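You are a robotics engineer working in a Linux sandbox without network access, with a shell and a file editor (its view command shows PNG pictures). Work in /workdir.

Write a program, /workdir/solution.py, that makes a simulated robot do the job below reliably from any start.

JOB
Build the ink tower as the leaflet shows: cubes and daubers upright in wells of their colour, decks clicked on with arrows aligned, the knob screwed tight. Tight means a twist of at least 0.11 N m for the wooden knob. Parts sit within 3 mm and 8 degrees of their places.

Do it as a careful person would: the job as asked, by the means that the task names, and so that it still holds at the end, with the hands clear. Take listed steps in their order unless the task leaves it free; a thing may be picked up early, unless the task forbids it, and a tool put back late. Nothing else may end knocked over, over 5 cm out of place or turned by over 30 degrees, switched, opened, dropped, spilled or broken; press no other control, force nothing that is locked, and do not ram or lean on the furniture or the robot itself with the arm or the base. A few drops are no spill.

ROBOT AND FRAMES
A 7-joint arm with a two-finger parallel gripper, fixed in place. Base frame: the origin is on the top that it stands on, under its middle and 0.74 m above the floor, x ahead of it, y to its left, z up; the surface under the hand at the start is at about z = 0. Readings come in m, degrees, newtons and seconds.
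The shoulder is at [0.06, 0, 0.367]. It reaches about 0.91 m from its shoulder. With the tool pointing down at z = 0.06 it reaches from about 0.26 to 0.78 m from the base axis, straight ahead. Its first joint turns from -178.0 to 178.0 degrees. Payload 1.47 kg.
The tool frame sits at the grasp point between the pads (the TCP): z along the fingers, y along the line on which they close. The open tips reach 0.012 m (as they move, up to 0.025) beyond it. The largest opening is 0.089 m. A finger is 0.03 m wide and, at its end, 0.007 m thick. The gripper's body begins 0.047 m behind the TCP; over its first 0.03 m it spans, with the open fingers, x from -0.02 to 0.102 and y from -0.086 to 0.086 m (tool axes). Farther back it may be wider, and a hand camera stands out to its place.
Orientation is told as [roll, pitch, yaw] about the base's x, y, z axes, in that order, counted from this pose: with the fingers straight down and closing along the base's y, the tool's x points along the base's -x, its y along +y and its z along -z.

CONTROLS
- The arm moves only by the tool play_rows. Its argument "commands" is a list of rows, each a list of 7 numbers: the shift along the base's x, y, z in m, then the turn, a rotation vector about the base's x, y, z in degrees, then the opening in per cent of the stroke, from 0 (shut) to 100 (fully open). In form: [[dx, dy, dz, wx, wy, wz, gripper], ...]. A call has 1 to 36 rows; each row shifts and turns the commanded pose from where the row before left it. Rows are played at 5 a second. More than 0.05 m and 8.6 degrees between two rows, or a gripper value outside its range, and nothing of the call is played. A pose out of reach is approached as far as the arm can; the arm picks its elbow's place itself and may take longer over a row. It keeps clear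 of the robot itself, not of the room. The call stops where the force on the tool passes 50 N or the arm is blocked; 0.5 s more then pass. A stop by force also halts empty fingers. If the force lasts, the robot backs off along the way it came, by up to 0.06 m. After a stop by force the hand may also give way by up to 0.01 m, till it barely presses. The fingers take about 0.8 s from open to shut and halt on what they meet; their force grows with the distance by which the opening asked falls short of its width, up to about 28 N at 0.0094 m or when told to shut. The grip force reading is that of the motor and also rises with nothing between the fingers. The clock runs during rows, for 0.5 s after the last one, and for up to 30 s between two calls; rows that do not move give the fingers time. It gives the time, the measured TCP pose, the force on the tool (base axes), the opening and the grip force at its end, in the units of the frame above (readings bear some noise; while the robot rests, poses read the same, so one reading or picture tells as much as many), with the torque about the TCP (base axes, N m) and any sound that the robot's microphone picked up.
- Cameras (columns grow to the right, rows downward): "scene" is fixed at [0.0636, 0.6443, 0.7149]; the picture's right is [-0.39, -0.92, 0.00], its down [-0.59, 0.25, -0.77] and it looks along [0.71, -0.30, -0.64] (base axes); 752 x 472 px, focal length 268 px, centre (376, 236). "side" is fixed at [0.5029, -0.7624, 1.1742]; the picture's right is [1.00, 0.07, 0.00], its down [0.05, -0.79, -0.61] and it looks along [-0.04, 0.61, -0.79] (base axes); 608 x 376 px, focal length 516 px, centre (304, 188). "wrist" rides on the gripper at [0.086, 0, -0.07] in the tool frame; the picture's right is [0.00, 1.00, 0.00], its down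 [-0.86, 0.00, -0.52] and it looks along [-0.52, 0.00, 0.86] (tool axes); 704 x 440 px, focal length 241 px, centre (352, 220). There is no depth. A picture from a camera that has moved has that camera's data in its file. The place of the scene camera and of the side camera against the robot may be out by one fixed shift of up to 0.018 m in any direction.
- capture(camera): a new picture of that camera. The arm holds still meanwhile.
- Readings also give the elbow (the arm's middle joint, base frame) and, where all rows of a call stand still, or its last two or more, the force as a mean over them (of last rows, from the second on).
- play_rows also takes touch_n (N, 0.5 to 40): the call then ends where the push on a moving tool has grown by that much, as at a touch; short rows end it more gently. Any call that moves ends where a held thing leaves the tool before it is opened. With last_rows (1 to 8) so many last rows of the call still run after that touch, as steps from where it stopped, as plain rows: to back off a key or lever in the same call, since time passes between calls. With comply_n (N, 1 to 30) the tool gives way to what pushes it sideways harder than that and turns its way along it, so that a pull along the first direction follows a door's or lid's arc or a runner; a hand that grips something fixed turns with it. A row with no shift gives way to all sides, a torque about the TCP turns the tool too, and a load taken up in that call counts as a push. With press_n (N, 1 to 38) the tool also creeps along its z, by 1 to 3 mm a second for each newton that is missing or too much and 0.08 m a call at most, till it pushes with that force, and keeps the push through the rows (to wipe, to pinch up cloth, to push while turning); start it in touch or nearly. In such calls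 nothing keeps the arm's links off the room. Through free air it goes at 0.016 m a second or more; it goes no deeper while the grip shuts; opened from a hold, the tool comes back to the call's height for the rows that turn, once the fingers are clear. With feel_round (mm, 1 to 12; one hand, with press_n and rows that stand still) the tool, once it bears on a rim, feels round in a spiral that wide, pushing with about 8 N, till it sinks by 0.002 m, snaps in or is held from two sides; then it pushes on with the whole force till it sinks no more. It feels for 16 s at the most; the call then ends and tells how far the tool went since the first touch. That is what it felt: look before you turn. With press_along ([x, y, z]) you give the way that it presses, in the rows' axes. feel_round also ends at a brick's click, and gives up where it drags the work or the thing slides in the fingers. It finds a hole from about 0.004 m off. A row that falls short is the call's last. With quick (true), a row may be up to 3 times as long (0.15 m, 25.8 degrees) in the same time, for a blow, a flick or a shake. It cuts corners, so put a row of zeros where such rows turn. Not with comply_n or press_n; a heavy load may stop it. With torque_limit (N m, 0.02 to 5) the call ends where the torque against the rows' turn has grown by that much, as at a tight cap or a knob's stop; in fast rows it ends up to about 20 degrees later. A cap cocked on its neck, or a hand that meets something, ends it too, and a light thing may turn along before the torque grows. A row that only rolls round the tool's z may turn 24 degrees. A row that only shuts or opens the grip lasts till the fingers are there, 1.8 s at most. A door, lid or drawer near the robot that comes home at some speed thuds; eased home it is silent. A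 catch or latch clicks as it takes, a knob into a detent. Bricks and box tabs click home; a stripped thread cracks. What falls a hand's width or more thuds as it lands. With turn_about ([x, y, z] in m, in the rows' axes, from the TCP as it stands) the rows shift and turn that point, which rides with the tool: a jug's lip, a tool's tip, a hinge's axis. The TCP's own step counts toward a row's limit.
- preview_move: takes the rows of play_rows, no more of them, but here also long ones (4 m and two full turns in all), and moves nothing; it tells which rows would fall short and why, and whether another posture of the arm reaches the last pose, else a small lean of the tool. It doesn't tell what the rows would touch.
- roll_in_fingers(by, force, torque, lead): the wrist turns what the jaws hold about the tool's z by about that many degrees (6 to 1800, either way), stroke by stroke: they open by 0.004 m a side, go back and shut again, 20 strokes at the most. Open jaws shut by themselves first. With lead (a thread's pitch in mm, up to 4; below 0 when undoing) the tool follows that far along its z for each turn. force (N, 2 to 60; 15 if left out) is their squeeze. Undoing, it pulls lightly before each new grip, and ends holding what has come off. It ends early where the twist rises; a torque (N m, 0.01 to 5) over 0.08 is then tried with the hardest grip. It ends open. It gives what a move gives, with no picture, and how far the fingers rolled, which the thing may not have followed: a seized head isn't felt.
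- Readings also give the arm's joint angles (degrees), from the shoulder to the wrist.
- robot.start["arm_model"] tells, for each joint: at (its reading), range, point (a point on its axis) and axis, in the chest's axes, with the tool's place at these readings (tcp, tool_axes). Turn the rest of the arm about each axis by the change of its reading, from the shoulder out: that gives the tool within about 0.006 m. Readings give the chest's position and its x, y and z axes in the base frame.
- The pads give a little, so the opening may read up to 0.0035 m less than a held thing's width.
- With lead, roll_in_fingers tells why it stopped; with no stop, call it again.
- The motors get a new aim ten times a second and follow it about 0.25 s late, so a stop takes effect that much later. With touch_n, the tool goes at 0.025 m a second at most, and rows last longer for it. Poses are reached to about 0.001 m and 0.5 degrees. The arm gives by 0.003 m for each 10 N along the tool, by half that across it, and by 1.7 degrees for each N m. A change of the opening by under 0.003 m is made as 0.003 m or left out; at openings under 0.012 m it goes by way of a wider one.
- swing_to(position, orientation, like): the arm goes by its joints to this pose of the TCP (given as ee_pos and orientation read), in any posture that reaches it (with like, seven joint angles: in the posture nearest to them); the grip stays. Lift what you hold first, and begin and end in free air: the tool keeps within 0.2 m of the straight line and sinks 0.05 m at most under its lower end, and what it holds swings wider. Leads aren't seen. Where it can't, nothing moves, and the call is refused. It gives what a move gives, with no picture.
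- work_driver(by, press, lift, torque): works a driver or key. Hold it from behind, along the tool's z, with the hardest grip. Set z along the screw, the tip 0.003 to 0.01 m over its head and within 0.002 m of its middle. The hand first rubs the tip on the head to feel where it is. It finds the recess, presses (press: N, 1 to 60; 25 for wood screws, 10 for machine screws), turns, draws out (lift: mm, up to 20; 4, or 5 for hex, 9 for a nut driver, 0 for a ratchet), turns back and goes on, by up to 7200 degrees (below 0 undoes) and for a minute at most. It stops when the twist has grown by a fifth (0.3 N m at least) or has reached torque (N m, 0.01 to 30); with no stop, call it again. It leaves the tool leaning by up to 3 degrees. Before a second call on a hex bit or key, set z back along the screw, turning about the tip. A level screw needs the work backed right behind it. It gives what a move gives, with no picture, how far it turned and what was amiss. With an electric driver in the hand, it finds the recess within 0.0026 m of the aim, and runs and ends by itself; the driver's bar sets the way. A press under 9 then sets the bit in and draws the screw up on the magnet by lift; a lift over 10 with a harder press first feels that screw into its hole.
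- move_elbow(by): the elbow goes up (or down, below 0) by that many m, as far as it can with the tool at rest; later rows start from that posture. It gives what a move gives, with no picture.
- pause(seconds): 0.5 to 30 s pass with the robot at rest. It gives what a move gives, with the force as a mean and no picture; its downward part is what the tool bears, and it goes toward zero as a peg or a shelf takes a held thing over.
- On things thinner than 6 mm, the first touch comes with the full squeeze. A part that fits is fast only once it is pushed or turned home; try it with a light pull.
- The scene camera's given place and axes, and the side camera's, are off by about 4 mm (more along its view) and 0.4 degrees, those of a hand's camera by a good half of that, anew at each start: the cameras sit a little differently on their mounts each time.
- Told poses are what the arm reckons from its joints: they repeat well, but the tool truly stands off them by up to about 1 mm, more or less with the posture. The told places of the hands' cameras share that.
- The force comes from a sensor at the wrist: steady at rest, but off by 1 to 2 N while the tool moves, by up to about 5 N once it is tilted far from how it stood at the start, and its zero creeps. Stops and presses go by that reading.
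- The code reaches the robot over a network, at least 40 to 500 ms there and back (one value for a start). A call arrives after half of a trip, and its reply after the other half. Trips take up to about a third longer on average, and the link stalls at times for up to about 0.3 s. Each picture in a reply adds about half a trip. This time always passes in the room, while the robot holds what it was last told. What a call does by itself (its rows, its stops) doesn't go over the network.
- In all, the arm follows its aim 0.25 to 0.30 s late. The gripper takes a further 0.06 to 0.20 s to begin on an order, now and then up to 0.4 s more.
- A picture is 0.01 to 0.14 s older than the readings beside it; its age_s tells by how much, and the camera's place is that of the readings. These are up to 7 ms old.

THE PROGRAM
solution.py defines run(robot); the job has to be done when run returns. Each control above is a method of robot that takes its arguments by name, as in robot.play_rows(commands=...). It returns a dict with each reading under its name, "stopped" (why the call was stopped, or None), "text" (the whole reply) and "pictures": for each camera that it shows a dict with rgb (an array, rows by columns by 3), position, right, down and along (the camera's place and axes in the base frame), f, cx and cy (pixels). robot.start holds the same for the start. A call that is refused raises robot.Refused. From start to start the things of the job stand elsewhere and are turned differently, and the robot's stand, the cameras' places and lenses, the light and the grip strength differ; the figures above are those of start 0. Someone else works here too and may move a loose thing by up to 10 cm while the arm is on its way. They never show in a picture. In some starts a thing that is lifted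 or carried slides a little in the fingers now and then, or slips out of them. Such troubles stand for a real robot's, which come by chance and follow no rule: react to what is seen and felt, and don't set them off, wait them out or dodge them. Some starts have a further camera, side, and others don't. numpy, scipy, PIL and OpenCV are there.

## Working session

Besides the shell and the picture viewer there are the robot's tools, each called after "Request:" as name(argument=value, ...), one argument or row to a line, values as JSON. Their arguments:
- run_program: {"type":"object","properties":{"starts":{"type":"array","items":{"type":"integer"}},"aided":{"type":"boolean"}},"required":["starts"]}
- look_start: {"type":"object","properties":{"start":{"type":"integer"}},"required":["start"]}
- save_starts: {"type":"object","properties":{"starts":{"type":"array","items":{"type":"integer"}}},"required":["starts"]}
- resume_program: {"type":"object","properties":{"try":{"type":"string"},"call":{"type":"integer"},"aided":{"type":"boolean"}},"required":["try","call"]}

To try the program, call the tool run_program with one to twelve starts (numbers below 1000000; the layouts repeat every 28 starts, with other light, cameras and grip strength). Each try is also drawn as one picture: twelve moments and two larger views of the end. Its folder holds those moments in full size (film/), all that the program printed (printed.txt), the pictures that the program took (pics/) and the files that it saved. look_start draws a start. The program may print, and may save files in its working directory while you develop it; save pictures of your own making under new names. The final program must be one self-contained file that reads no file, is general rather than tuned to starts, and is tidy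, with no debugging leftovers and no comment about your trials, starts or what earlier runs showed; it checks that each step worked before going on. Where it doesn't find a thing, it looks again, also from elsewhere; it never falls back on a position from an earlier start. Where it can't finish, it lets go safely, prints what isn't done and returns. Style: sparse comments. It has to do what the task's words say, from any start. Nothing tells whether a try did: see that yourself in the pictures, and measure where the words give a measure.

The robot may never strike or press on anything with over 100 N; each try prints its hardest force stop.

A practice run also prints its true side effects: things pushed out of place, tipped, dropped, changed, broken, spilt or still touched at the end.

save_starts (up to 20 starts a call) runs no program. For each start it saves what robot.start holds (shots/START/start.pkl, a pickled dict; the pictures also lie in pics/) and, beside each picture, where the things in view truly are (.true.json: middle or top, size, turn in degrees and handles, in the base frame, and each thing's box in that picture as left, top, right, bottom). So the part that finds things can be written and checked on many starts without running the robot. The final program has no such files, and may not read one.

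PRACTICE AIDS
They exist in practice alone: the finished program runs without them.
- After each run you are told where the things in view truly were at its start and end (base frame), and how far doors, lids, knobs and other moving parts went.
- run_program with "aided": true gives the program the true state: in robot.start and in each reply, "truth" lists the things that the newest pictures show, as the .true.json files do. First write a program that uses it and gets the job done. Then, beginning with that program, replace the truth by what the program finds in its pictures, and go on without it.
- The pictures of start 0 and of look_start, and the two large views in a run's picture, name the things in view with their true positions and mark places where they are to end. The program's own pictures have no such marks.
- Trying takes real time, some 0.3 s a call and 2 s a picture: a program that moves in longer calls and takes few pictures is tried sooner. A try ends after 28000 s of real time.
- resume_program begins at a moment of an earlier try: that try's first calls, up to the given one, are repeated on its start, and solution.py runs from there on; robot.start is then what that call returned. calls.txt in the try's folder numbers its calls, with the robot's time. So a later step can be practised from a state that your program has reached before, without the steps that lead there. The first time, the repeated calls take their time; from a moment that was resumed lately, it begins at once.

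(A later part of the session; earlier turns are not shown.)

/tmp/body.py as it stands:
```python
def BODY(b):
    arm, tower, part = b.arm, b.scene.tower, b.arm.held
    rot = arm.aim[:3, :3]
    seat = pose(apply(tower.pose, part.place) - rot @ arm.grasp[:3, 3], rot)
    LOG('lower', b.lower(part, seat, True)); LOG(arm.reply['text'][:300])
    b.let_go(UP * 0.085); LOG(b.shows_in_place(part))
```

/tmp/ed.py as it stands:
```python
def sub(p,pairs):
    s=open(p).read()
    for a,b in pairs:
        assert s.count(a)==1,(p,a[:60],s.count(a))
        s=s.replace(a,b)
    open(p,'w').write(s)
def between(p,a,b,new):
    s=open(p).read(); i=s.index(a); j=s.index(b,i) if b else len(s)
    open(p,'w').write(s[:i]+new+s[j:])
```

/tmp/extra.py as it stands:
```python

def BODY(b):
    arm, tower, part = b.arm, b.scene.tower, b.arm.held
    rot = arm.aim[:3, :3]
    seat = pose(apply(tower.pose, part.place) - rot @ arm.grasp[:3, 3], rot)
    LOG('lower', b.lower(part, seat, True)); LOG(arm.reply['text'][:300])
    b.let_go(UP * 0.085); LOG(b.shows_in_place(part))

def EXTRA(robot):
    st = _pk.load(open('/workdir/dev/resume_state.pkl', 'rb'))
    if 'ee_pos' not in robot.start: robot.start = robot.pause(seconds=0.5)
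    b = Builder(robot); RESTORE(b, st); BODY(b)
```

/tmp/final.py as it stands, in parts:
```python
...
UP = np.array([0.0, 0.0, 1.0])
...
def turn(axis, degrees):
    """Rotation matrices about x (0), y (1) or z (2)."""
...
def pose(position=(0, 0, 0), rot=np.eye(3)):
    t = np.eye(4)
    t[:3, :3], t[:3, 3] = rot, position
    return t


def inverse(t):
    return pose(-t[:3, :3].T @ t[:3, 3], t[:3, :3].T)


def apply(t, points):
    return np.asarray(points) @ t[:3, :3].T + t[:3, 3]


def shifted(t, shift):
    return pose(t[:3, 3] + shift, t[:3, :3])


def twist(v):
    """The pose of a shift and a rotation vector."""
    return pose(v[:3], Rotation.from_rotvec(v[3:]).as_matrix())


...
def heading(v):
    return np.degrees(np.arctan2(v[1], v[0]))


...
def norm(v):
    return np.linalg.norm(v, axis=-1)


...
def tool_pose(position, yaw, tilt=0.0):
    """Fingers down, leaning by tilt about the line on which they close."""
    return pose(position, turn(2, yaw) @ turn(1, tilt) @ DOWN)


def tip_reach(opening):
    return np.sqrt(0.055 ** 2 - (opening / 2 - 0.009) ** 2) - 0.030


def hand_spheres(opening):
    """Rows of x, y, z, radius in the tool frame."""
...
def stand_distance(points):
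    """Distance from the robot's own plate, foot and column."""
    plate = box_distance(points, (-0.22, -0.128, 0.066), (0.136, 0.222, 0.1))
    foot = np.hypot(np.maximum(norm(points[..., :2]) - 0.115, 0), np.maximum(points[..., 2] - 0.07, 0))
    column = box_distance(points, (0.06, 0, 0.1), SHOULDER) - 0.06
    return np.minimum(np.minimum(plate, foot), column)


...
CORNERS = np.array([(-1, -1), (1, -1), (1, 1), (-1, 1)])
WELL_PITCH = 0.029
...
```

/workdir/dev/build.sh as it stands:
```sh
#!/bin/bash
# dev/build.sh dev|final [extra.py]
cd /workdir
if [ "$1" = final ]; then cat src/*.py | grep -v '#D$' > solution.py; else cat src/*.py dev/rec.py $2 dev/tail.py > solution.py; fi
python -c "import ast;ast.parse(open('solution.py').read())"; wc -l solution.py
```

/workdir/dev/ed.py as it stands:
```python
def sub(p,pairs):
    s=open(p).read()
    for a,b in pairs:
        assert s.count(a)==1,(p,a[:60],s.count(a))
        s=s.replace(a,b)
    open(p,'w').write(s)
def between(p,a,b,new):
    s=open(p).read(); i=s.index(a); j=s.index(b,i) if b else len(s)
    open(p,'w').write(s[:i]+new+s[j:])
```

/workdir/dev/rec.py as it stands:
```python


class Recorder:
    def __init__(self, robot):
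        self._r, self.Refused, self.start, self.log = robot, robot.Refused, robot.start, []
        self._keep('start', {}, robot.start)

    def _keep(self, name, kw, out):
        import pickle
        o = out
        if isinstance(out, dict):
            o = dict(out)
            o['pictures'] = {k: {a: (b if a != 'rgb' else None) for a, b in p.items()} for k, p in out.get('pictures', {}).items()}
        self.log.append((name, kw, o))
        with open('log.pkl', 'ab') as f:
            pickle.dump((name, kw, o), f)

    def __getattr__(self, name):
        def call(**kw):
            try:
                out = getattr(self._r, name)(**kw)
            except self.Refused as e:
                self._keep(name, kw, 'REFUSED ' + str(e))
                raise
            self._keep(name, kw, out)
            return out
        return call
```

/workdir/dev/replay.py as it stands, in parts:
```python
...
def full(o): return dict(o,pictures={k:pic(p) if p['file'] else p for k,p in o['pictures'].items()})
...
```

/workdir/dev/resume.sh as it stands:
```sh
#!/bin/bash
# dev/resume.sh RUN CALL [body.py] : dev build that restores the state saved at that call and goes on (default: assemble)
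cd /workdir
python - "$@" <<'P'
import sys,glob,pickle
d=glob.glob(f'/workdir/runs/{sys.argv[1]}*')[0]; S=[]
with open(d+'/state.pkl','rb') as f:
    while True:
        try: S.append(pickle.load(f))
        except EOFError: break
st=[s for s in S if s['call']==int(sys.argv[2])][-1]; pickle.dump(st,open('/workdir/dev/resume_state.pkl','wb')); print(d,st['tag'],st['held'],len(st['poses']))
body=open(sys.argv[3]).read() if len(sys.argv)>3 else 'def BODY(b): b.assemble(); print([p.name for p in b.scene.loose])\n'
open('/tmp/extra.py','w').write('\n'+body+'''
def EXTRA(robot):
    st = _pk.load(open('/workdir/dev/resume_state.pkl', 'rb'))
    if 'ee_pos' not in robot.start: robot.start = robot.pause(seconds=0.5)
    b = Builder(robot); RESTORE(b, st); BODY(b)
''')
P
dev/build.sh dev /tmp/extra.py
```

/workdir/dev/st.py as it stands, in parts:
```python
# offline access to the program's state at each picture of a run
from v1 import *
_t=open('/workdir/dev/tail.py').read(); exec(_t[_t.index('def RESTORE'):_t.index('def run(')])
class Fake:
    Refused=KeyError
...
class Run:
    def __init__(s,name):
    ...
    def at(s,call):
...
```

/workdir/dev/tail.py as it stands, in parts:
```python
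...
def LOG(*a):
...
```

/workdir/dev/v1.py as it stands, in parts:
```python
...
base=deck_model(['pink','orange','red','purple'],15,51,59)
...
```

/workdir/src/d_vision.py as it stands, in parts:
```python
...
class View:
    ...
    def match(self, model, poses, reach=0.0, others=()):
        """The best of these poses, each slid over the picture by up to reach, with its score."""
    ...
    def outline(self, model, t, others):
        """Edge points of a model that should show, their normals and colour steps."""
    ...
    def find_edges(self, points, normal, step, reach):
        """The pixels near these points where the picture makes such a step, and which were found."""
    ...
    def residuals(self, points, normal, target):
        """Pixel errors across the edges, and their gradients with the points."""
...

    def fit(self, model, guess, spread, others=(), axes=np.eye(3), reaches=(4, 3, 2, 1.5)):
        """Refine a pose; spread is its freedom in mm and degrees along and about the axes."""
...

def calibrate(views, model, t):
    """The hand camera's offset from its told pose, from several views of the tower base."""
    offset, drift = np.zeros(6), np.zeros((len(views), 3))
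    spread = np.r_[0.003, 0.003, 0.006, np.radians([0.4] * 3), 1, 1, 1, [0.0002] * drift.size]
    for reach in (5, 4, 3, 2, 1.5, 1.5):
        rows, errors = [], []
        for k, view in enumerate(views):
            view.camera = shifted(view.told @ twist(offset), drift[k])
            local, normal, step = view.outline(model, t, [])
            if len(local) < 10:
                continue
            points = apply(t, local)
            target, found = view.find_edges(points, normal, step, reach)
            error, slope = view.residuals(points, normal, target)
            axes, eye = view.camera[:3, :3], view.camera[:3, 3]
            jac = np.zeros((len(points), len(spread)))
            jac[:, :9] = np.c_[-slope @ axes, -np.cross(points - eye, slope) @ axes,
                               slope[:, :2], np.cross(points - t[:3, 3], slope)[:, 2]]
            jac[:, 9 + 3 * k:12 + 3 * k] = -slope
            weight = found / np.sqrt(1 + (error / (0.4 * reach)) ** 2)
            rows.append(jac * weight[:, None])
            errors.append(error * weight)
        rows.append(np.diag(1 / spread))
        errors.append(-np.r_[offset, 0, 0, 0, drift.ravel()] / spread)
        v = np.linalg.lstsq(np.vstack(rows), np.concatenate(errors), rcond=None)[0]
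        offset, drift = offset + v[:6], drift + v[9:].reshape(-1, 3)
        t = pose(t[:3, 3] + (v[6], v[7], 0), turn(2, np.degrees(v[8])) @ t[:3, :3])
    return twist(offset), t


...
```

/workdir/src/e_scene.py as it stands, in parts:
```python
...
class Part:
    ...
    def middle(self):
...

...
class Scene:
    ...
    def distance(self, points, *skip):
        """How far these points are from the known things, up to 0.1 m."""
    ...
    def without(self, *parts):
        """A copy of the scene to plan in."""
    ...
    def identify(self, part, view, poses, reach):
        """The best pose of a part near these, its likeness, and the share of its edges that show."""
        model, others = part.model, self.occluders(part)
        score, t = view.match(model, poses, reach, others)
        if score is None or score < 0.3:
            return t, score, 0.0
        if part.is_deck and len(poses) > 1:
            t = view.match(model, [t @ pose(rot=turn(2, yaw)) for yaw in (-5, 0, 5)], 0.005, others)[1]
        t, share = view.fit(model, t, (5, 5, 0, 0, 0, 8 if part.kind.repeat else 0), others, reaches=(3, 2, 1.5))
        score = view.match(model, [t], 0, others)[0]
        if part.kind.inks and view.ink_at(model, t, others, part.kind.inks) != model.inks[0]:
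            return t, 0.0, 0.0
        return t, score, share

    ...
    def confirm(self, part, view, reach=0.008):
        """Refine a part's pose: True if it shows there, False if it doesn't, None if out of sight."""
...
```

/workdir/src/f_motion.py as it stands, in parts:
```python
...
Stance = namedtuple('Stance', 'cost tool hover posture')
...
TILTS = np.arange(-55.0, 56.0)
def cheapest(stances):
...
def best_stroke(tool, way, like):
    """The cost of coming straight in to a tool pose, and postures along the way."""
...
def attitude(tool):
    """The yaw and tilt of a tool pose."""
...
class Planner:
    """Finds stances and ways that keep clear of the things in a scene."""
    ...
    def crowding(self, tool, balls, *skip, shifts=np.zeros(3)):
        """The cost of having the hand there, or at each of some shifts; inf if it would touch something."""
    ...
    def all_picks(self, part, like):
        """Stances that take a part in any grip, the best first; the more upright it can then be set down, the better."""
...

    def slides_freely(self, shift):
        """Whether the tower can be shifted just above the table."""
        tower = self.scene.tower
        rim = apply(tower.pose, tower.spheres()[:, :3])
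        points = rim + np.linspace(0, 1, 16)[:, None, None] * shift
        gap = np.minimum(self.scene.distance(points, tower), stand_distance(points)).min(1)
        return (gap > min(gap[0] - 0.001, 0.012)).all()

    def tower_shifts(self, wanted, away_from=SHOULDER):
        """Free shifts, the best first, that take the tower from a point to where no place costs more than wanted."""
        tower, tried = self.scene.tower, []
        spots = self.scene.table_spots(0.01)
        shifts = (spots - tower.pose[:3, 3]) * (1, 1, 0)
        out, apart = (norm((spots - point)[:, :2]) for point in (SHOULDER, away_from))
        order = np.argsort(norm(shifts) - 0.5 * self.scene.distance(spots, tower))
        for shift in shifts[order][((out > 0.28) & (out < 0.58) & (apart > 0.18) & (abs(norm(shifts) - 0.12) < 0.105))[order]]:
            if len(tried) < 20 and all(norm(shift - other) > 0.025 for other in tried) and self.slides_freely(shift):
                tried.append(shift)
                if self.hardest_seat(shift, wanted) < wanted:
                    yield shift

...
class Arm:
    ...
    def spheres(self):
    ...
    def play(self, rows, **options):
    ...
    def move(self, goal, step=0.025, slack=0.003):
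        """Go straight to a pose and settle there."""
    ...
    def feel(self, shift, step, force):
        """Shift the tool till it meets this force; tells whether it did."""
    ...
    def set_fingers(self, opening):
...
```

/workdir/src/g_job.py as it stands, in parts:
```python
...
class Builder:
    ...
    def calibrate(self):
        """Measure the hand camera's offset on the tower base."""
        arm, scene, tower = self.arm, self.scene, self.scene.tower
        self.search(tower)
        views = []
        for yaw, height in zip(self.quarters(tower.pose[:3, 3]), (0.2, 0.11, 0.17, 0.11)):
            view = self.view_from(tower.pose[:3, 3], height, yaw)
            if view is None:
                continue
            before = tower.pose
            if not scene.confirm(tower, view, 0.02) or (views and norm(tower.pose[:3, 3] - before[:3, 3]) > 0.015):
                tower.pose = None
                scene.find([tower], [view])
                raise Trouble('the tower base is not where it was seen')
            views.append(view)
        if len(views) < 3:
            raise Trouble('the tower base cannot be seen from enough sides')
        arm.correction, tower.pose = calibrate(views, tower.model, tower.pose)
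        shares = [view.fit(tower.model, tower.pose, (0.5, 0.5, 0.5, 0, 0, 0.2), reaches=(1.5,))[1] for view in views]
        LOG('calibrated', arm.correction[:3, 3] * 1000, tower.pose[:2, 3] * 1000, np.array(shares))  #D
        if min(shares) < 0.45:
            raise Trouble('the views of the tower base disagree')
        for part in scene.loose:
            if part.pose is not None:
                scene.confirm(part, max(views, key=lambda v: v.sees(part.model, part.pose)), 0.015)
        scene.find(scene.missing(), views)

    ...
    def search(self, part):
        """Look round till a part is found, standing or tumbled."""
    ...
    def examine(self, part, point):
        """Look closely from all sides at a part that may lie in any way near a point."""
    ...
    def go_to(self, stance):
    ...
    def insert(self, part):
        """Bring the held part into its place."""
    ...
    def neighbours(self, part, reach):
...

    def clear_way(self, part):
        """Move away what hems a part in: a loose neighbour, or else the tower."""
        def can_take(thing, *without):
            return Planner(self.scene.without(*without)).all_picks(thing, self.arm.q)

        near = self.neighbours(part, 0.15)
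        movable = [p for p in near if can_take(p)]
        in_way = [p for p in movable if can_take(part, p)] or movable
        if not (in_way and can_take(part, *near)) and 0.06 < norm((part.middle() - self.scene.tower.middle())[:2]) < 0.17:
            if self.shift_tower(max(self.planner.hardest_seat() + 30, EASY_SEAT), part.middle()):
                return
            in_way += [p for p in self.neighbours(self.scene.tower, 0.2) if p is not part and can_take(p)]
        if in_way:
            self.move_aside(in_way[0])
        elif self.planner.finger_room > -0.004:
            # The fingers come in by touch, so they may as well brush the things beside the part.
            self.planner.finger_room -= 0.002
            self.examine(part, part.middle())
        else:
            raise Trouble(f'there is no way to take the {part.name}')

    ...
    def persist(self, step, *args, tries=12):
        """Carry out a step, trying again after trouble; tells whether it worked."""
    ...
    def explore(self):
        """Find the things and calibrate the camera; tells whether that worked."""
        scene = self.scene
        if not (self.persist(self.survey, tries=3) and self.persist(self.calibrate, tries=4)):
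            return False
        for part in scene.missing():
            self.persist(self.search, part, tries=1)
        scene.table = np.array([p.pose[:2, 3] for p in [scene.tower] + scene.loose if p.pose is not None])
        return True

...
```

```bash
cd /workdir; python - <<'P'
import sys; sys.path.insert(0,'/workdir/dev')
from ed import *
sub('src/e_scene.py',[("""            t = view.match(model, [t @ pose(rot=turn(2, yaw)) for yaw in (-5, 0, 5)], 0.005, others)[1]
""","""            t = view.match(model, [t @ pose(rot=turn(2, yaw)) for yaw in (-5, 0, 5)], 0.005, others)[1]
        if part.is_deck:
            # Only its colours and its arrow tell a deck's quarter turns apart.
            turns = [view.match(model, [t @ pose(rot=turn(2, yaw))], 0.003, others) for yaw in (0, 90, 180, 270)]
            t = turns[np.argmax(np.add([rating or 0 for rating, _ in turns], (0.1, 0, 0, 0)))][1]
""")])
sub('src/d_vision.py',[("""def calibrate(views, model, t):
    \"\"\"The hand camera's offset from its told pose, from several views of the tower base.\"\"\"
    offset, drift = np.zeros(6), np.zeros((len(views), 3))
    spread = np.r_[0.003, 0.003, 0.006, np.radians([0.4] * 3), 1, 1, 1, [0.0002] * drift.size]
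    for reach in (5, 4, 3, 2, 1.5, 1.5):
        rows, errors = [], []
        for k, view in enumerate(views):
            view.camera = shifted(view.told @ twist(offset), drift[k])
            local, normal, step = view.outline(model, t, [])
            if len(local) < 10:
                continue
            points = apply(t, local)
            target, found = view.find_edges(points, normal, step, reach)
            error, slope = view.residuals(points, normal, target)
""","""def calibrate(views, model, sightings):
    \"\"\"The hand camera's offset from its told pose, from where each of several views shows the tower base.\"\"\"
    offset, drift, t = np.zeros(6), np.zeros((len(views), 3)), sightings[-1]
    spread = np.r_[0.003, 0.003, 0.006, np.radians([0.4] * 3), 1, 1, 1, [0.0002] * drift.size]
    outlines = [view.outline(model, seen, []) for view, seen in zip(views, sightings)]
    targets = [view.find_edges(apply(seen, local), normal, step, 3)
               for view, seen, (local, normal, step) in zip(views, sightings, outlines)]
    for reach in (30, 8, 4, 3, 2, 1.5, 1.5):
        rows, errors = [], []
        for k, view in enumerate(views):
            view.camera = shifted(view.told @ twist(offset), drift[k])
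            local, normal, step = outlines[k] if reach > 4 else view.outline(model, t, [])
            if len(local) < 10:
                continue
            points = apply(t, local)
            target, found = targets[k] if reach > 4 else view.find_edges(points, normal, step, reach)
            error, slope = view.residuals(points, normal, target)
""")])
sub('src/g_job.py',[("""        self.search(tower)
        views = []
""","""        self.search(tower)
        views, sightings = [], []
"""),("""            views.append(view)
        if len(views) < 3:""","""            views.append(view)
            sightings.append(tower.pose)
        if len(views) < 3:"""),("calibrate(views, tower.model, tower.pose)","calibrate(views, tower.model, sightings)"),
("self.persist(self.calibrate, tries=4)","self.persist(self.calibrate, tries=6)")])
P
cd dev; export OMP_NUM_THREADS=1 OPENBLAS_NUM_THREADS=1; cat > cal.py <<'P'
from st import *
runs=sorted(glob.glob('/workdir/runs/03[012]*')+glob.glob('/workdir/runs/029*'))[int(sys.argv[1])::2]
for d in runs:
    R=Run(os.path.basename(d)); calls=sorted(R.looks); txt=[l for l in open(d+'/my.txt') if l.startswith('calibrated')]
    first=next(s['call'] for s in R.S if s['tag']=='install')
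    # the looks of the calibrations: groups of four before the correction changes
    ends=[i for i in range(len(calls)-1) if not np.allclose(R.looks[calls[i]]['corr'],R.looks[calls[i+1]]['corr'])]
    for e,old in zip(ends,txt):
        views,S=[],[]; pose_=None
        for c in calls[e-3:e+1]:
            b,v=R.at(c); tw=b.scene.tower
            if tw.pose is None or abs(b.arm.tool[2,3]-.36)<.01: continue
            ok=b.scene.confirm(tw,v,0.02)
            if ok: views.append(v); S.append(tw.pose)
        C,t=calibrate(views,tw.model,S)
        sh=[v.fit(tw.model,t,(0.5,0.5,0.5,0,0,0.2),reaches=(1.5,))[1] for v in views]
        n=[float(x) for x in re.findall(r'-?\d+\.?\d*',old)]
        print(os.path.basename(d),len(views),'new',C[:3,3]*1000,np.array(sh),'diff',C[:3,3]*1000-n[:3],'old min %.2f'%min(n[5:]),flush=True)
P
(timeout 570 python cal.py 0 & timeout 570 python cal.py 1; wait) | sort
```

```text
029_start200 4 new [ 0.71  0.22 -6.46] [0.66 0.82 0.99 0.97] diff [ 0.05  0.02 -0.02] old min 0.67
029_start207 4 new [0.14 2.6  2.29] [0.72 0.7  0.8  0.94] diff [-0.03  0.    0.02] old min 0.70
029_start212 4 new [ 0.78 -0.83  1.21] [0.66 0.77 0.86 0.87] diff [-0.03  0.02  0.01] old min 0.67
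029_start216 4 new [-1.06 -1.82 -0.12] [0.85 0.79 0.84 0.92] diff [-0.01 -0.01 -0.01] old min 0.79
029_start224 4 new [ 0.38 -2.95  2.27] [0.91 0.93 0.65 0.66] diff [-0.11 -0.71 -0.14] old min 0.65
029_start239 4 new [ 2.87 -0.36  1.59] [0.88 0.79 0.79 0.95] diff [1.19 0.05 0.09] old min 0.42
029_start239 4 new [ 2.88 -0.46  1.69] [0.99 0.77 0.68 0.87] diff [ 0.04 -0.01  0.02] old min 0.68
029_start261 4 new [ 1.89  0.93 -1.84] [0.96 0.87 0.73 0.66] diff [ 0.01 -0.    0.  ] old min 0.66
029_start274 4 new [0.28 1.22 1.87] [0.91 0.81 0.67 0.84] diff [-0.    0.01 -0.  ] old min 0.67
029_start278 4 new [-1.43  1.13 -3.45] [0.62 0.79 0.98 0.91] diff [0.02 0.01 0.  ] old min 0.61
029_start71 4 new [ 1.21  0.8  -3.64] [0.89 0.72 0.79 0.95] diff [0.01 0.   0.  ] old min 0.72
030_start274 4 new [-0.12  1.57  1.96] [0.89 0.81 0.69 0.85] diff [-0.01 -0.    0.  ] old min 0.69
030_start280 4 new [0.92 0.13 6.06] [0.68 0.78 0.98 0.88] diff [ 0.02 -0.01  0.  ] old min 0.68
030_start281 4 new [0.96 0.37 1.25] [0.67 0.76 0.94 0.82] diff [0.01 0.   0.  ] old min 0.67
030_start282 4 new [ 1.44  1.03 -0.97] [0.9  0.86 0.72 0.73] diff [-0.    0.03  0.01] old min 0.71
030_start283 4 new [-0.39  0.62  2.51] [0.94 0.98 0.79 0.77] diff [ 0.  0. -0.] old min 0.77
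030_start285 4 new [-1.5   0.53  1.72] [0.89 0.84 0.77 0.67] diff [-0.04 -0.01  0.05] old min 0.67
030_start286 4 new [ 1.82 -0.18  0.49] [0.71 0.84 0.92 0.92] diff [-0.    0.    0.01] old min 0.71
030_start287 4 new [ 1.43  0.69 -2.12] [0.71 0.76 0.89 0.99] diff [-0.    0.02 -0.  ] old min 0.71
030_start289 4 new [ 1.87 -0.26 -2.75] [0.97 0.85 0.75 0.63] diff [0.01 0.   0.  ] old min 0.63
030_start290 4 new [ 2.01  2.39 -1.78] [0.66 0.77 0.83 0.89] diff [ 0.01  0.01 -0.  ] old min 0.66
031_start291 4 new [-0.84 -0.18 -1.52] [0.67 0.71 0.81 0.94] diff [-0.    0.    0.01] old min 0.67
031_start292 4 new [-1.38  0.66  2.38] [0.92 0.89 0.75 0.69] diff [-0.    0.01 -0.  ] old min 0.69
031_start293 4 new [-0.73  2.09 -4.64] [0.86 0.84 0.81 0.96] diff [-0.    0.01 -0.  ] old min 0.81
031_start294 4 new [-1.77  1.88  2.96] [0.92 0.86 0.76 0.83] diff [-0.01  0.01 -0.  ] old min 0.76
031_start294 4 new [-2.1   2.26  2.91] [0.76 0.83 0.93 0.94] diff [-2.   -0.23  0.32] old min 0.37
031_start295 4 new [-0.66  1.31 -2.7 ] [0.87 0.76 0.77 0.96] diff [ 0.01 -0.    0.  ] old min 0.76
031_start296 4 new [ 1.51 -0.96 -4.  ] [0.75 0.83 0.89 0.92] diff [-0.   -0.   -0.01] old min 0.75
031_start297 4 new [-1.02  1.24 -1.62] [0.72 0.81 0.92 0.87] diff [ 0.  0. -0.] old min 0.72
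031_start298 4 new [ 0.12 -0.83 -1.53] [0.73 0.78 0.95 0.91] diff [-0.01 -0.   -0.  ] old min 0.73
031_start299 4 new [1.95 0.   1.35] [0.67 0.82 0.89 0.92] diff [ 0.01 -0.01  0.01] old min 0.66
031_start300 4 new [ 0.17  3.72 -3.52] [0.87 0.75 0.84 0.92] diff [-0.01  0.02  0.  ] old min 0.75
031_start301 4 new [-0.3  -0.43 -3.65] [0.63 0.78 0.92 0.89] diff [-0.  0. -0.] old min 0.63
031_start303 4 new [1.16 3.7  1.16] [0.75 0.71 0.88 0.92] diff [-0.08  0.29  0.04] old min 0.61
032_start302 4 new [ 0.58 -0.08 -2.13] [0.82 0.71 0.79 0.92] diff [-0. -0. -0.] old min 0.71
032_start304 4 new [ 0.46  0.93 -1.07] [0.77 0.77 0.86 0.87] diff [-0. -0.  0.] old min 0.77
032_start305 4 new [ 0.67 -0.85  2.35] [0.66 0.81 0.93 0.88] diff [-0.   -0.02  0.  ] old min 0.66
032_start306 4 new [-0.45  0.64  0.81] [0.61 0.84 0.97 0.89] diff [-0. -0. -0.] old min 0.61
032_start307 4 new [0.05 1.92 2.61] [0.68 0.78 0.94 0.94] diff [ 0.01 -0.02  0.02] old min 0.68
032_start312 4 new [ 0.92 -0.31 -1.42] [0.98 0.96 0.81 0.75] diff [0.   0.01 0.  ] old min 0.75
032_start316 4 new [-0.69  0.86  0.1 ] [0.67 0.85 0.97 0.91] diff [-0.    0.01 -0.01] old min 0.67
032_start318 4 new [-0.71  2.69  5.93] [0.65 0.68 0.82 0.87] diff [-0.23 -0.19  0.1 ] old min 0.50
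032_start320 4 new [ 0.75 -0.99  6.62] [0.9  0.89 0.75 0.73] diff [-0.01  0.   -0.01] old min 0.73
032_start325 4 new [-2.48  1.82 -1.41] [0.7  0.79 0.91 0.91] diff [-0.75 -0.33  0.31] old min 0.71
032_start328 4 new [2.29 0.18 2.04] [0.92 0.82 0.68 0.81] diff [ 0.27 -0.02  0.07] old min 0.68
032_start346 4 new [3.42 1.21 3.08] [0.91 0.88 0.78 0.73] diff [ 0.01 -0.04  0.04] old min 0.73
032_start346 4 new [3.51 1.42 3.01] [0.69 0.83 0.81 0.94] diff [ 1.2  -2.98  0.51] old min 0.36
032_start346 4 new [3.66 0.86 3.22] [0.92 0.89 0.8  0.74] diff [ 6.21 -0.07 -0.52] old min 0.40
```

```bash
cd /workdir
dev/resume.sh 032_start346 299 /tmp/body.py
```

```text
/workdir/runs/032_start346 look dauber deck 7
2212 solution.py
```

Request:
resume_program(
  try="032_start346",
  call=299,
)

```text
start 346: the program ran to its end; ended at 607 s after 14 calls; force stops 0; side effects: none; picture: runs/034_start346/film.png
truly, at the start (base frame, m): tower base middle [0.286, 0.004, 0.03], turned -24.0 degrees; sealed pink cube middle [0.116, 0.33, 0.011], turned -28.0 degrees; sealed orange cube middle [0.721, -0.101, 0.011], turned 122.0 degrees; sealed red cube middle [0.063, 0.252, 0.011], turned -47.0 degrees; sealed purple cube middle [0.277, 0.406, 0.011], turned 122.0 degrees; sealed yellow cube middle [0.272, 0.538, 0.011], turned 21.0 degrees; sealed green cube middle [0.328, -0.234, 0.011], turned -135.0 degrees; sealed teal cube middle [0.293, 0.155, 0.011], turned -145.0 degrees; sealed blue cube middle [0.376, -0.143, 0.011], turned 140.0 degrees; pink dauber middle [0.684, 0.042, 0.02], turned -70.0 degrees; red dauber middle [0.389, 0.184, 0.02], turned -21.0 degrees; green dauber middle [0.409, 0.218, 0.02], turned -29.0 degrees; blue dauber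 middle [0.073, 0.443, 0.02], turned -132.0 degrees; cube deck middle [0.248, 0.299, 0.025], turned 130.0 degrees; dauber deck middle [0.532, -0.024, 0.033], turned -141.0 degrees; wooden knob middle [0.695, -0.044, 0.015], turned 176.0 degrees
truly, at the end (base frame, m): tower base middle [0.34, 0.0, 0.03], turned -23.0 degrees; sealed pink cube middle [0.302, -0.015, 0.026], turned -113.0 degrees; sealed orange cube middle [0.356, -0.037, 0.026], turned 67.0 degrees; sealed red cube middle [0.378, 0.015, 0.026], turned 157.0 degrees; sealed purple cube middle [0.325, 0.038, 0.026], turned 67.0 degrees; sealed yellow cube middle [0.303, -0.015, 0.067], turned -113.0 degrees; sealed green cube middle [0.356, -0.038, 0.067], turned -113.0 degrees; sealed teal cube middle [0.378, 0.015, 0.067], turned -23.0 degrees; sealed blue cube middle [0.325, 0.038, 0.067], turned 157.0 degrees; pink dauber middle [0.684, 0.042, 0.02], turned -70.0 degrees; red dauber middle [0.389, 0.184, 0.02], turned -21.0 degrees; green dauber middle [0.409, 0.218, 0.02], turned -29.0 degrees; blue dauber middle [0.073, 0.443, 0.02], turned -132.0 degrees; cube deck middle [0.34, 0.0, 0.076], turned -23.0 degrees; dauber deck middle [0.34, 0.0, 0.125], turned -23.0 degrees; wooden knob middle [0.695, -0.044, 0.015], turned 176.0 degrees
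```

```bash
cd /workdir; cut -c1-220 runs/034_start346/my.txt | grep -v "^joint\|^elbow\|^wrist\|^width\|^finger"
```

```text
      play [341.3   0.7 157.2] [-0.15 -0.38 -0.37] 0.0178 [0.7, -0.2, -0.7]   
      play [340.7   1.4 155.3] [-0.32 -0.2  -0.72] 0.0178 [0.8, -0.1, -0.8]   
   aligned [-0.17  0.18  9.65]
      play [340.9   1.3 151.4] [0. 0. 0.] 0.0178 [0.5, -0.3, 0.1] {'touch_n': 4} stopped in row 4: the force on the tool changed by as much as was aske 
   touched [0.03 0.08 5.75] tool frame [-0.01 -0.08]
      play [341.1   1.3 151.4] [ 0.08 -0.3   0.  ] 0.0178 [-2.5, 0.0, 6.2] {'press_n': 8}  
      play [340.8   1.3 151.3] [-0.22 -0.3  -0.1 ] 0.0178 [0.5, 0.2, 0.5] {'press_n': 1.5}  
   pushed [-0.07  0.08  5.65]
      play [341.1   1.3 151.2] [ 0.08 -0.3  -0.1 ] 0.0178 [-4.1, -0.2, 12.0] {'press_n': 14}  
      play [340.7   1.2 151.2] [-0.32 -0.4  -0.1 ] 0.0178 [0.7, -0.6, 0.0] {'press_n': 1.5}  
   pushed2 [-0.17 -0.02  5.55]
      play [340.1  -0.6 147.1] [0. 0. 0.] 0.0178 [0.6, 1.9, 1.3] {'press_n': 10, 'feel_round': 3} stopped in row 5: it sank and bears again, or is held from two sides;  
      play [340.1  -0.6 147.2] [0.  0.  0.1] 0.0178 [0.0, 1.8, 0.9] {'press_n': 1.5}  
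   felt [-0.77 -1.82  1.55]
      play [340.2  -0.  145.4] [ 0.1  0.6 -1.8] 0.0178 [-10.3, 2.3, 24.8] {'press_n': 25}  snap
      play [340.   -0.  145.4] [-0.1  0.6 -1.8] 0.0178 [-1.0, 3.4, 0.8] {'press_n': 1.5}  
lower True
time: 602.1
ee_pos: [0.34, -0.0, 0.1454]
orientation: [-0.4, -0.7, 157.2]
ft_force: [-1.0, 3.4, 0.8]
mean force: [-0.79, 3.45, 1.94]
      play [339.8   0.3 145.4] [-0.29  0.87  0.01] 0.0259 [0.9, -0.7, -0.2]   
      play [339.4  -0.9 230.7] [-0.69 -0.33  0.31] 0.0259 [0.7, -0.3, -0.1]   
   verify [-0.41 -0.71 -0.  ] yaw 0.6 score 0.93 share 0.88
True
END real 52 cpu 2 calls 14
```

```bash
cd /workdir; python - <<'P'
import sys; sys.path.insert(0,'/workdir/dev')
from ed import *
sub('src/f_motion.py',[('''    def slides_freely(self, shift):
        """Whether the tower can be shifted just above the table."""
        tower = self.scene.tower
        rim = apply(tower.pose, tower.spheres()[:, :3])
        points = rim + np.linspace(0, 1, 16)[:, None, None] * shift
        gap = np.minimum(self.scene.distance(points, tower), stand_distance(points)).min(1)
        return (gap > min(gap[0] - 0.001, 0.012)).all()
''','''    def slides_freely(self, part, shift):
        """Whether a part can be shifted over the table."""
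        rim = apply(part.pose, part.spheres()[:, :3])
        points = rim + np.linspace(0, 1, 16)[:, None, None] * shift
        gap = np.minimum(self.scene.distance(points, part), stand_distance(points)).min(1)
        return (gap > min(gap[0] - 0.001, 0.012)).all()

    def draws(self, deck, like):
        """Stances with the shut fingertips just over a deck's well, to draw it from the robot; the best first."""
        found, balls = [], hand_spheres(0)
        for well in apply(deck.pose, np.c_[CORNERS * WELL_PITCH, np.full(4, 0.017)]):
            for bearing in heading(well - deck.middle()) + np.arange(-45, 46, 15):
                shift = turn(2, bearing)[:, 0] * 0.06
                gain = np.diff(stand_distance(deck.pose[:3, 3] + UP * 0.08 + np.outer((0, 1), shift)))[0]
                if gain < 0.03 or not self.slides_freely(deck, shift):
                    continue
                for tilt in TILTS[::11]:
                    tool = tool_pose(well, bearing + 180 * (tilt < 0), tilt) @ pose((0.015 * np.sign(tilt), 0, -tip_reach(0)))
                    tight = self.crowding(tool, balls, deck, shifts=np.array([-UP * 0.012, UP * 0, shift, shift + UP * 0.06])).max()
                    effort, chain = best_stroke(tool, shift + UP * 0.06, like) if tight < np.inf else (np.inf, None)
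                    if chain is not None:
                        found.append(Stance(tight + effort + abs(tilt) - 2000 * gain, tool, shifted(tool, shift + UP * 0.06), chain[0]))
        return cheapest(found)
'''),("self.slides_freely(shift):","self.slides_freely(tower, shift):")])
sub('src/g_job.py',[('''    def clear_way(self, part):
        """Move away what hems a part in: a loose neighbour, or else the tower."""
        def can_take(thing, *without):
            return Planner(self.scene.without(*without)).all_picks(thing, self.arm.q)

        near = self.neighbours(part, 0.15)
''','''    def draw_out(self, deck):
        """Draw a deck from under the robot's plate with the shut fingertips; tells whether there is a way."""
        arm = self.arm
        draws = self.planner.draws(deck, arm.q)
        if not draws:
            return False
        stance = draws[0]
        LOG('   draw', stance.cost, np.round(attitude(stance.tool)), (stance.hover - stance.tool)[:3, 3] * 1000)  #D
        arm.set_fingers(0)
        self.go_to(stance)
        arm.feel((stance.tool - arm.aim)[:3, 3], 0.006, 5)
        if norm((arm.tool - stance.tool)[:3, 3]) < 0.004 and arm.feel(-UP * 0.016, 0.002, 3):
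            goal = shifted(arm.aim, (stance.hover - stance.tool)[:3, 3] * (1, 1, 0))
            arm.play(arm.rows(goal, 0.004), press_n=6, press_along=[0, 0, -1])
            arm.aim = arm.tool
        arm.move(stance.hover)
        self.examine(deck, deck.middle() + (stance.hover - stance.tool)[:3, 3] * (0.5, 0.5, 0))
        return True

    def clear_way(self, part):
        """Free a part that is hemmed in by the robot's plate, a loose neighbour or the tower."""
        def can_take(thing, *without):
            return Planner(self.scene.without(*without)).all_picks(thing, self.arm.q)

        if part.is_deck and stand_distance(part.pose[:3, 3] + UP * 0.08) < 0.04 and self.draw_out(part):
            return
        near = self.neighbours(part, 0.15)
''')])
P
cd dev; export OMP_NUM_THREADS=1 OPENBLAS_NUM_THREADS=1; cat > near3.py <<'P'
from st import *
import time
R=Run('032_start320'); print([(c,s['held']) for c,s in R.looks.items() if c>120][:8])
for call in (129,max(R.looks)):
    b,v=R.at(call); sc=b.scene; p=sc.loose[0]; t0=time.time(); k=Planner(sc).draws(p,b.arm.q)
    print(p.pose[:2,3],len(k),[(round(s.cost),np.round(attitude(s.tool)),(s.hover-s.tool)[:2,3],s.tool[:3,3]) for s in k[:2]],time.time()-t0)
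s=k[0]; B=hand_spheres(0); P=apply(s.tool,B[:,:3]); i=(P[:,2]-B[:,3]).argmin(); print('lowest',apply(inverse(p.pose),P[i])*1000)
allp={p.name:p for p in sc.loose}
for name in ('cube deck',):
    p=allp[name]; sc.loose=[p]; p.tumbled=False; sc.tower.pose=pose((0.5,0,0)); sc.backdrop=[]
    for side,f in (('left',lambda d:(0.04,0.222+d)),('front',lambda d:(0.136+d,0.1)),('right',lambda d:(0.04,-0.128-d)),('front0',lambda d:(0.136+d,0.0))):
      for yaw in (0,40):
        row=[]
        for d in (0.035,0.02,0.005,-0.01,-0.025):
            p.pose=pose((*f(d),0),turn(2,yaw))
            k=Planner(sc).draws(p,b.arm.q)
            row.append('%4.0f/%3.0f'%(k[0].cost,attitude(k[0].tool)[1]) if k else '    -   ')
        print(name.ljust(12),side.ljust(7),' '.join(row),flush=True)
P
timeout 560 python near3.py
```

```text
[(121, None), (124, None), (126, None), (129, None), (137, 'teal cube'), (143, None), (145, None), (148, None)]
[0.12 0.21] 18 [(-18, array([-89., -33.]), array([-0.  ,  0.06]), array([0.12, 0.26, 0.05])), (21, array([-269.,   33.]), array([-0.  ,  0.06]), array([0.12, 0.26, 0.05]))] 0.2501955032348633
[0.12 0.21] 29 [(-7, array([-89., -33.]), array([-0.  ,  0.06]), array([0.12, 0.26, 0.05])), (8, array([-254.,   55.]), array([-0.02,  0.06]), array([0.12, 0.27, 0.04]))] 0.34536194801330566
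lowest [-31.04  26.09  21.57]
cube deck    left     -89/-11  -78/-22  -16/-33   66/ 55     -   
cube deck    left     -87/-11  -76/-22  -65/-33    4/-33     -   
cube deck    front    -65/-22  -63/-22   -1/-33   80/ 55     -   
cube deck    front    -66/-22  -65/-22  -54/-33   19/-33     -   
cube deck    right    -70/-11  -66/-22   -6/-33   78/ 55     -   
cube deck    right    -76/-11  -67/-22  -57/-33   13/-33     -   
cube deck    front0   -67/-22  -62/-33   -8/-33   67/ 55     -   
cube deck    front0   -74/-22  -67/-22  -63/-33    6/-33     -   
```

```bash
cd /workdir; cat > /tmp/body.py <<'P'
def BODY(b):
    part = b.scene.loose[0]
    LOG(b.persist(b.install, part))
    deck = next(p for p in b.scene.loose if p.name == 'dauber deck')
    b.examine(deck, deck.middle())
    before = deck.pose
    LOG('draw', b.draw_out(deck), (deck.pose - before)[:3, 3] * 1000)
P
dev/resume.sh 032_start320 129 /tmp/body.py
```

```text
/workdir/runs/032_start320 look None 12
2250 solution.py
```

Request:
resume_program(
  try="032_start320",
  call=129,
)

```text
start 320: the program ran to its end; ended at 446 s after 78 calls; force stops 0; side effects: none; picture: runs/035_start320/film.png
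truly, at the start (base frame, m): tower base middle [0.361, 0.109, 0.03], turned 11.0 degrees; sealed pink cube middle [0.075, 0.428, 0.011], turned 175.0 degrees; sealed orange cube middle [0.533, 0.163, 0.011], turned 71.0 degrees; sealed red cube middle [0.017, 0.479, 0.011], turned -110.0 degrees; sealed purple cube middle [0.173, 0.088, 0.011], turned 95.0 degrees; sealed yellow cube middle [0.273, 0.222, 0.011], turned -140.0 degrees; sealed green cube middle [0.608, 0.291, 0.011], turned -106.0 degrees; sealed teal cube middle [0.017, 0.259, 0.011], turned 138.0 degrees; sealed blue cube middle [0.502, 0.007, 0.011], turned -112.0 degrees; pink dauber middle [0.779, 0.271, 0.02], turned -2.0 degrees; red dauber middle [-0.125, 0.284, 0.02], turned 170.0 degrees; green dauber middle [0.595, 0.16, 0.02], turned 114.0 degrees; blue dauber middle [0.263, 0.298, 0.02], turned -68.0 degrees; cube deck middle [0.132, 0.29, 0.025], turned -49.0 degrees; dauber deck middle [0.401, 0.281, 0.033], turned 71.0 degrees; wooden knob middle [0.631, 0.41, 0.015], turned 14.0 degrees
truly, at the end (base frame, m): tower base middle [0.361, 0.109, 0.03], turned 11.0 degrees; sealed pink cube middle [0.339, 0.076, 0.026], turned 101.0 degrees; sealed orange cube middle [0.396, 0.087, 0.026], turned 11.0 degrees; sealed red cube middle [0.384, 0.143, 0.026], turned 11.0 degrees; sealed purple cube middle [0.327, 0.132, 0.026], turned 11.0 degrees; sealed yellow cube middle [0.273, 0.222, 0.011], turned -140.0 degrees; sealed green cube middle [0.608, 0.291, 0.011], turned -106.0 degrees; sealed teal cube middle [0.017, 0.259, 0.011], turned 138.0 degrees; sealed blue cube middle [0.502, 0.007, 0.011], turned -112.0 degrees; pink dauber middle [0.779, 0.271, 0.02], turned -2.0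 degrees; red dauber middle [-0.125, 0.284, 0.02], turned 170.0 degrees; green dauber middle [0.595, 0.16, 0.02], turned 114.0 degrees; blue dauber middle [0.263, 0.298, 0.02], turned -68.0 degrees; cube deck middle [0.361, 0.109, 0.076], turned 11.0 degrees; dauber deck middle [0.457, 0.293, 0.033], turned 71.0 degrees; wooden knob middle [0.631, 0.41, 0.015], turned 14.0 degrees
```

```bash
cd /workdir; cut -c1-170 runs/035_start320/my.txt | grep -v "well "
```

```text
   draw -17.754469193373453 [-89. -33.] [-0.59 60.   60.  ]
      play [ 24.1 294.9 115.8] [0.11 0.37 0.86] 0.0 [-0.3, 0.5, 0.3]   
      swing [120.81 315.6  105.51] [-89. -33.] [ 82.  22.   0. 129.  -5.  61.  -5.] dq 2 279.1  
      play [121.1 255.3  45.8] [-0.3  -0.31  0.29] 0.0 [-0.4, 0.5, 0.4] {'touch_n': 5}  
      play [120.7 256.2  33.6] [0. 0. 0.] 0.0 [-0.2, 0.6, 0.6] {'touch_n': 3} stopped in row 8: the force on the tool changed by as much as was aske 
      play [120.8 314.6  33.2] [-0.6  58.99 -0.4 ] 0.0 [-0.1, -1.0, 7.2] {'press_n': 6, 'press_along': [0, 0, -1]}  
      play [121.  315.3 104.1] [ 0.19 -0.3  -1.41] 0.0 [-0.4, 0.3, 0.0]   
      play [121.  315.4 103.9] [ 0.19 -0.2  -1.61] 0.0888 [-0.5, 0.4, 0.0]   
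      swing [ 92.03 275.94 155.59] [28.  0.] [  83.  -17.    0.  167.    0.   29. -124.] dq 2 296.5  
      swing [101.61 278.66 155.59] [-60.  -0.] [ 81. -16.   0. 167.   0.  29. -38.] dq 1 299.8  
      swing [155.49 265.07 155.59] [-148.   -0.] [ 70. -16.  -0. 167.  -0.  29.  38.] dq 2 302.9  
      swing [168.18 272.07 185.59] [-236.    0.] [ 68. -20.  -0. 163.  -0.  37. 124.] dq 1 306.3  
      hunt cube deck 4 flat 0.3104 0 free 0.2937 1 False [122.1  271.05  24.5 ] like 0.94
   pick cube deck cost 138 [-135.  -15.] [36.32 36.6  60.  ] aside
      play [168.1 272.1 185.5] [-0.08  0.03 -0.09] 0.0567 [-0.3, 0.4, 0.1]   
      swing [165.97 315.25 104.3 ] [-135.  -15.] [ 69.  11.  -0. 145.  10.  38.  15.] dq 1 319.8  
   seen [ 0.44 -0.06  0.  ]
      play [158.4 308.   92.4] [-0.6  -0.32  0.1 ] 0.0315 [-0.1, 0.3, 0.5]   
      play [129.9 278.4  43.7] [-0.12 -0.25 -0.6 ] 0.0315 [-0.1, 0.8, 0.5] {'touch_n': 7}  
      play [130.1 278.7  44. ] [ 0.08  0.05 -0.3 ] 0.0181 [0.1, 0.7, 0.7]   
      play [135.7 284.5  53.1] [ 0.2   0.24 -0.28] 0.0181 [-0.4, 0.3, -0.3] {'touch_n': 6}  
      play [166.4 315.8 104.7] [0.16 0.06 0.4 ] 0.0181 [-0.2, 0.6, -0.2]   
   set down [0.06 0.37 0.04] [-90. -15.] lean 0
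      swing [ 60.   370.53 233.68] [-90.  -5.] [ 90.  -7.   0. 141.   0.  52.   0.] dq 3 333.0  
      swing [ 60.   370.53 133.68] [-90. -15.] [ 90.  12.  -0. 136.   0.  47.   0.] dq 4 334.4  
      confirm teal cube score -1.00 share 0.00 [0. 0.]
      play [ 59.9 370.4  44.1] [0. 0. 0.] 0.0181 [-0.2, 0.5, 0.3] {'touch_n': 3} stopped in row 32: the force on the tool changed by as much as was ask 
   rested [-0.1  -0.13  0.42]
      play [ 60.  370.4  44. ] [ 0.   -0.13 -0.1 ] 0.0319 [-0.3, 0.4, 0.3]   
      play [ 59.5 370.4 134.3] [-0.5  -0.13  0.2 ] 0.0319 [-0.2, 0.5, 0.3]   
   pick cube deck cost 13 [-90.   0.] [ 0.  0. 90.] 
      swing [ 59.88 359.87 135.  ] [-90.   0.] [ 90.   3.   0. 152.  -0.  26.   0.] dq 4 347.0  
      play [ 59.8 360.1 135.7] [-0.08  0.23  0.7 ] 0.0571 [-0.3, 0.8, 0.4]   
   seen [ 0.2 -0.2  0. ]
      play [ 59.9 359.7 117.4] [-0.18  0.03  0.4 ] 0.0319 [-0.2, 0.4, 0.5]   
      play [ 60.2 360.2  45.3] [0.12 0.53 0.3 ] 0.0319 [0.0, 0.5, 0.5] {'touch_n': 7}  
      play [ 60.4 359.9  45.3] [0.32 0.23 0.3 ] 0.0181 [-0.3, 0.5, 0.6]   
   gripped [ 0.44 -0.14 -0.28] share 0.53
      play [ 60.  359.5  57.7] [-0.08 -0.17  0.7 ] 0.0181 [-0.3, 0.4, -0.3] {'touch_n': 6}  
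      play [ 60.1 360.  135.6] [0.02 0.33 0.6 ] 0.0181 [-0.2, 0.7, -0.4]   
   seat cost 15
      swing [372.81  50.46 186.21] [-79.  -0.] [  9. -15.   0. 159.   0.  36. -92.] dq 1 363.6  
   in hand [-0.1   0.01  0.15] share 0.56 0.0181
   tower [ 0.03 -0.22  0.33] z 0.52 yaw 0.04 share 0.64
      play [361.4 109.2 169.7] [0.09 0.08 0.16] 0.0181 [-0.1, 0.4, -0.3]   
      play [361.5 109.6 113.8] [0.19 0.48 0.26] 0.0181 [-0.3, 0.6, -0.2] {'touch_n': 5}  
   in hand [-0.05  0.    0.16] share 0.62 0.0181
      play [361.1 109.  107.6] [-0.12  0.4  -0.16] 0.0181 [-0.3, 0.5, -0.1]   
   aligned [-0.21 -0.12 11.06]
      play [361.2 108.8 102.1] [0. 0. 0.] 0.0181 [-0.5, 0.5, -0.1] {'touch_n': 4} stopped in row 5: the force on the tool changed by as much as was aske 
   touched [-0.11 -0.32  5.56] tool frame [-0.3  -0.17]
      play [361.7 109.   97.4] [ 0.48  0.4  -4.7 ] 0.0181 [-3.3, -0.4, 9.6] {'press_n': 8}  
      play [361.  108.9  97.5] [-0.22  0.3  -4.6 ] 0.0181 [-0.2, 0.8, 0.9] {'press_n': 1.5}  
   pushed [-0.31 -0.22  0.96]
      play [361.4 109.3  96.3] [ 0.18  0.7  -1.2 ] 0.0181 [-7.9, -0.8, 23.7] {'press_n': 25}  snap
      play [361.3 109.3  96.3] [ 0.08  0.7  -1.2 ] 0.0181 [0.7, 0.7, -2.4] {'press_n': 1.5}  
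      play [360.9 108.9  96.4] [-0.32  0.3   0.1 ] 0.026 [-0.4, 0.7, 0.6]   
      play [361.2 108.8 182.3] [-0.02  0.2   1.  ] 0.026 [-0.6, 0.5, 0.3]   
   verify [-0.04  0.32 -0.  ] yaw 0.1 score 0.88 share 0.78
True
      play [361.2 108.8 182.1] [-0.02  0.2   0.8 ] 0.0888 [-0.6, 0.4, 0.3]   
      swing [361.52 286.07 167.87] [-9.  0.] [  44.    6.   -0.  140.    0.   34. -128.] dq 1 393.2  
      swing [405.67 319.81 167.87] [-97.  -0.] [ 43.  14.  -0. 128.   0.  38. -41.] dq 1 397.0  
      swing [440.94 276.87 167.87] [-185.    0.] [ 36.  14.   0. 128.  -0.  38.  41.] dq 2 400.5  
      swing [399.25 240.12 167.87] [87.  0.] [ 35.   6.   0. 140.  -0.  34. 128.] dq 6 404.4  
      confirm tower base score -1.00 share 0.00 [0. 0.]
      hunt dauber deck 4 flat 0.2687 0 free 0.2562 0 False [400.54 280.58  33.  ] like 0.93
   draw -91.43031199584296 [11. -0.] [58.85 11.7  60.  ]
      play [398.6 240.1 168.2] [-0.65 -0.02  0.33] 0.0 [-0.2, 0.7, 0.8]   
      swing [496.17 310.41 101.26] [11.  0.] [  35.   32.    0.  113.   -0.   35. -156.] dq 3 419.9  
      play [437.6 298.1  41.7] [ 0.28 -0.62  0.44] 0.0 [-0.3, 0.5, 0.5] {'touch_n': 5}  
      play [437.9 298.6  38.1] [0. 0. 0.] 0.0 [-0.6, 0.4, 0.7] {'touch_n': 3} stopped in row 4: the force on the tool changed by as much as was aske 
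      play [495.9 310.8  38.3] [58.58 12.08  0.2 ] 0.0 [-2.4, 0.7, 5.8] {'press_n': 6, 'press_along': [0, 0, -1]}  
      play [495.8 310.3  99.2] [-0.37 -0.11 -2.06] 0.0 [-0.4, 0.6, 0.5]   
      play [495.9 310.4  99. ] [-0.27 -0.01 -2.26] 0.0888 [-0.2, 0.7, 0.5]   
      swing [390.6  293.55 167.87] [-10.  -0.] [  42.   10.   -0.  134.    0.   36. -128.] dq 5 434.8  
      swing [435.7  326.02 167.87] [-98.   0.] [ 41.  18.  -0. 122.   0.  40. -41.] dq 2 438.5  
      swing [469.73 282.07 167.87] [-186.   -0.] [ 35.  18.   0. 122.  -0.  40.  41.] dq 1 441.9  
      confirm green cube score -1.00 share 0.00 [0. 0.]
      swing [427.   246.54 167.87] [86. -0.] [ 34.  10.   0. 134.  -0.  36. 128.] dq 3 445.4  
      confirm tower base score -1.00 share 0.00 [0. 0.]
      hunt dauber deck 4 flat 0.2571 0 free 0.2490 2 False [456.9 292.5  33. ] like 0.93
draw True [56.36 11.92  0.  ]
END real 228 cpu 41 calls 78
```

```bash
cd /workdir/dev; export OMP_NUM_THREADS=1 OPENBLAS_NUM_THREADS=1; cat > far.py <<'P'
from st import *
R=Run('032_start320'); call=max(R.looks); b,v=R.at(call); sc=b.scene
allp={p.name:p for p in sc.loose}
for name in ('teal cube','red dauber','knob','cube deck'):
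  for yaw in (0,45):
    p=allp[name]; sc.loose=[p]; p.tumbled=False; sc.tower.pose=pose((0.35,0.2,0)); sc.backdrop=[]
    row=[]
    for r in (0.76,0.8,0.83,0.86,0.88,0.9,0.92):
        p.pose=pose((0.06+r,0,0),turn(2,yaw))
        k=Planner(sc).all_picks(p,b.arm.q)
        row.append('%4.0f/%3.0f'%(k[0].cost,attitude(k[0].tool)[1]) if k else '    -   ')
    print(name.ljust(12),yaw,' '.join(row),flush=True)
P
timeout 560 python far.py; cd ..; dev/build.sh dev
```

```text
teal cube    0   55/ 15   95/ 25  155/ 40     -        -        -        -   
teal cube    45  106/-15  203/-25  265/ 47     -        -        -        -   
red dauber   0   56/-15   84/-25  111/ 33     -        -        -        -   
red dauber   45   56/ 15   77/ 25  111/ 33     -        -        -        -   
knob         0   56/-15   78/-25  130/-33  179/ 54     -        -        -   
knob         45   56/ 15   71/ 25  102/ 33  179/ 54     -        -        -   
cube deck    0   55/ 15   71/ 25   95/ 40  173/ 54     -        -        -   
cube deck    45   90/-15  125/ 40  177/-40     -        -        -        -   
2237 solution.py
```

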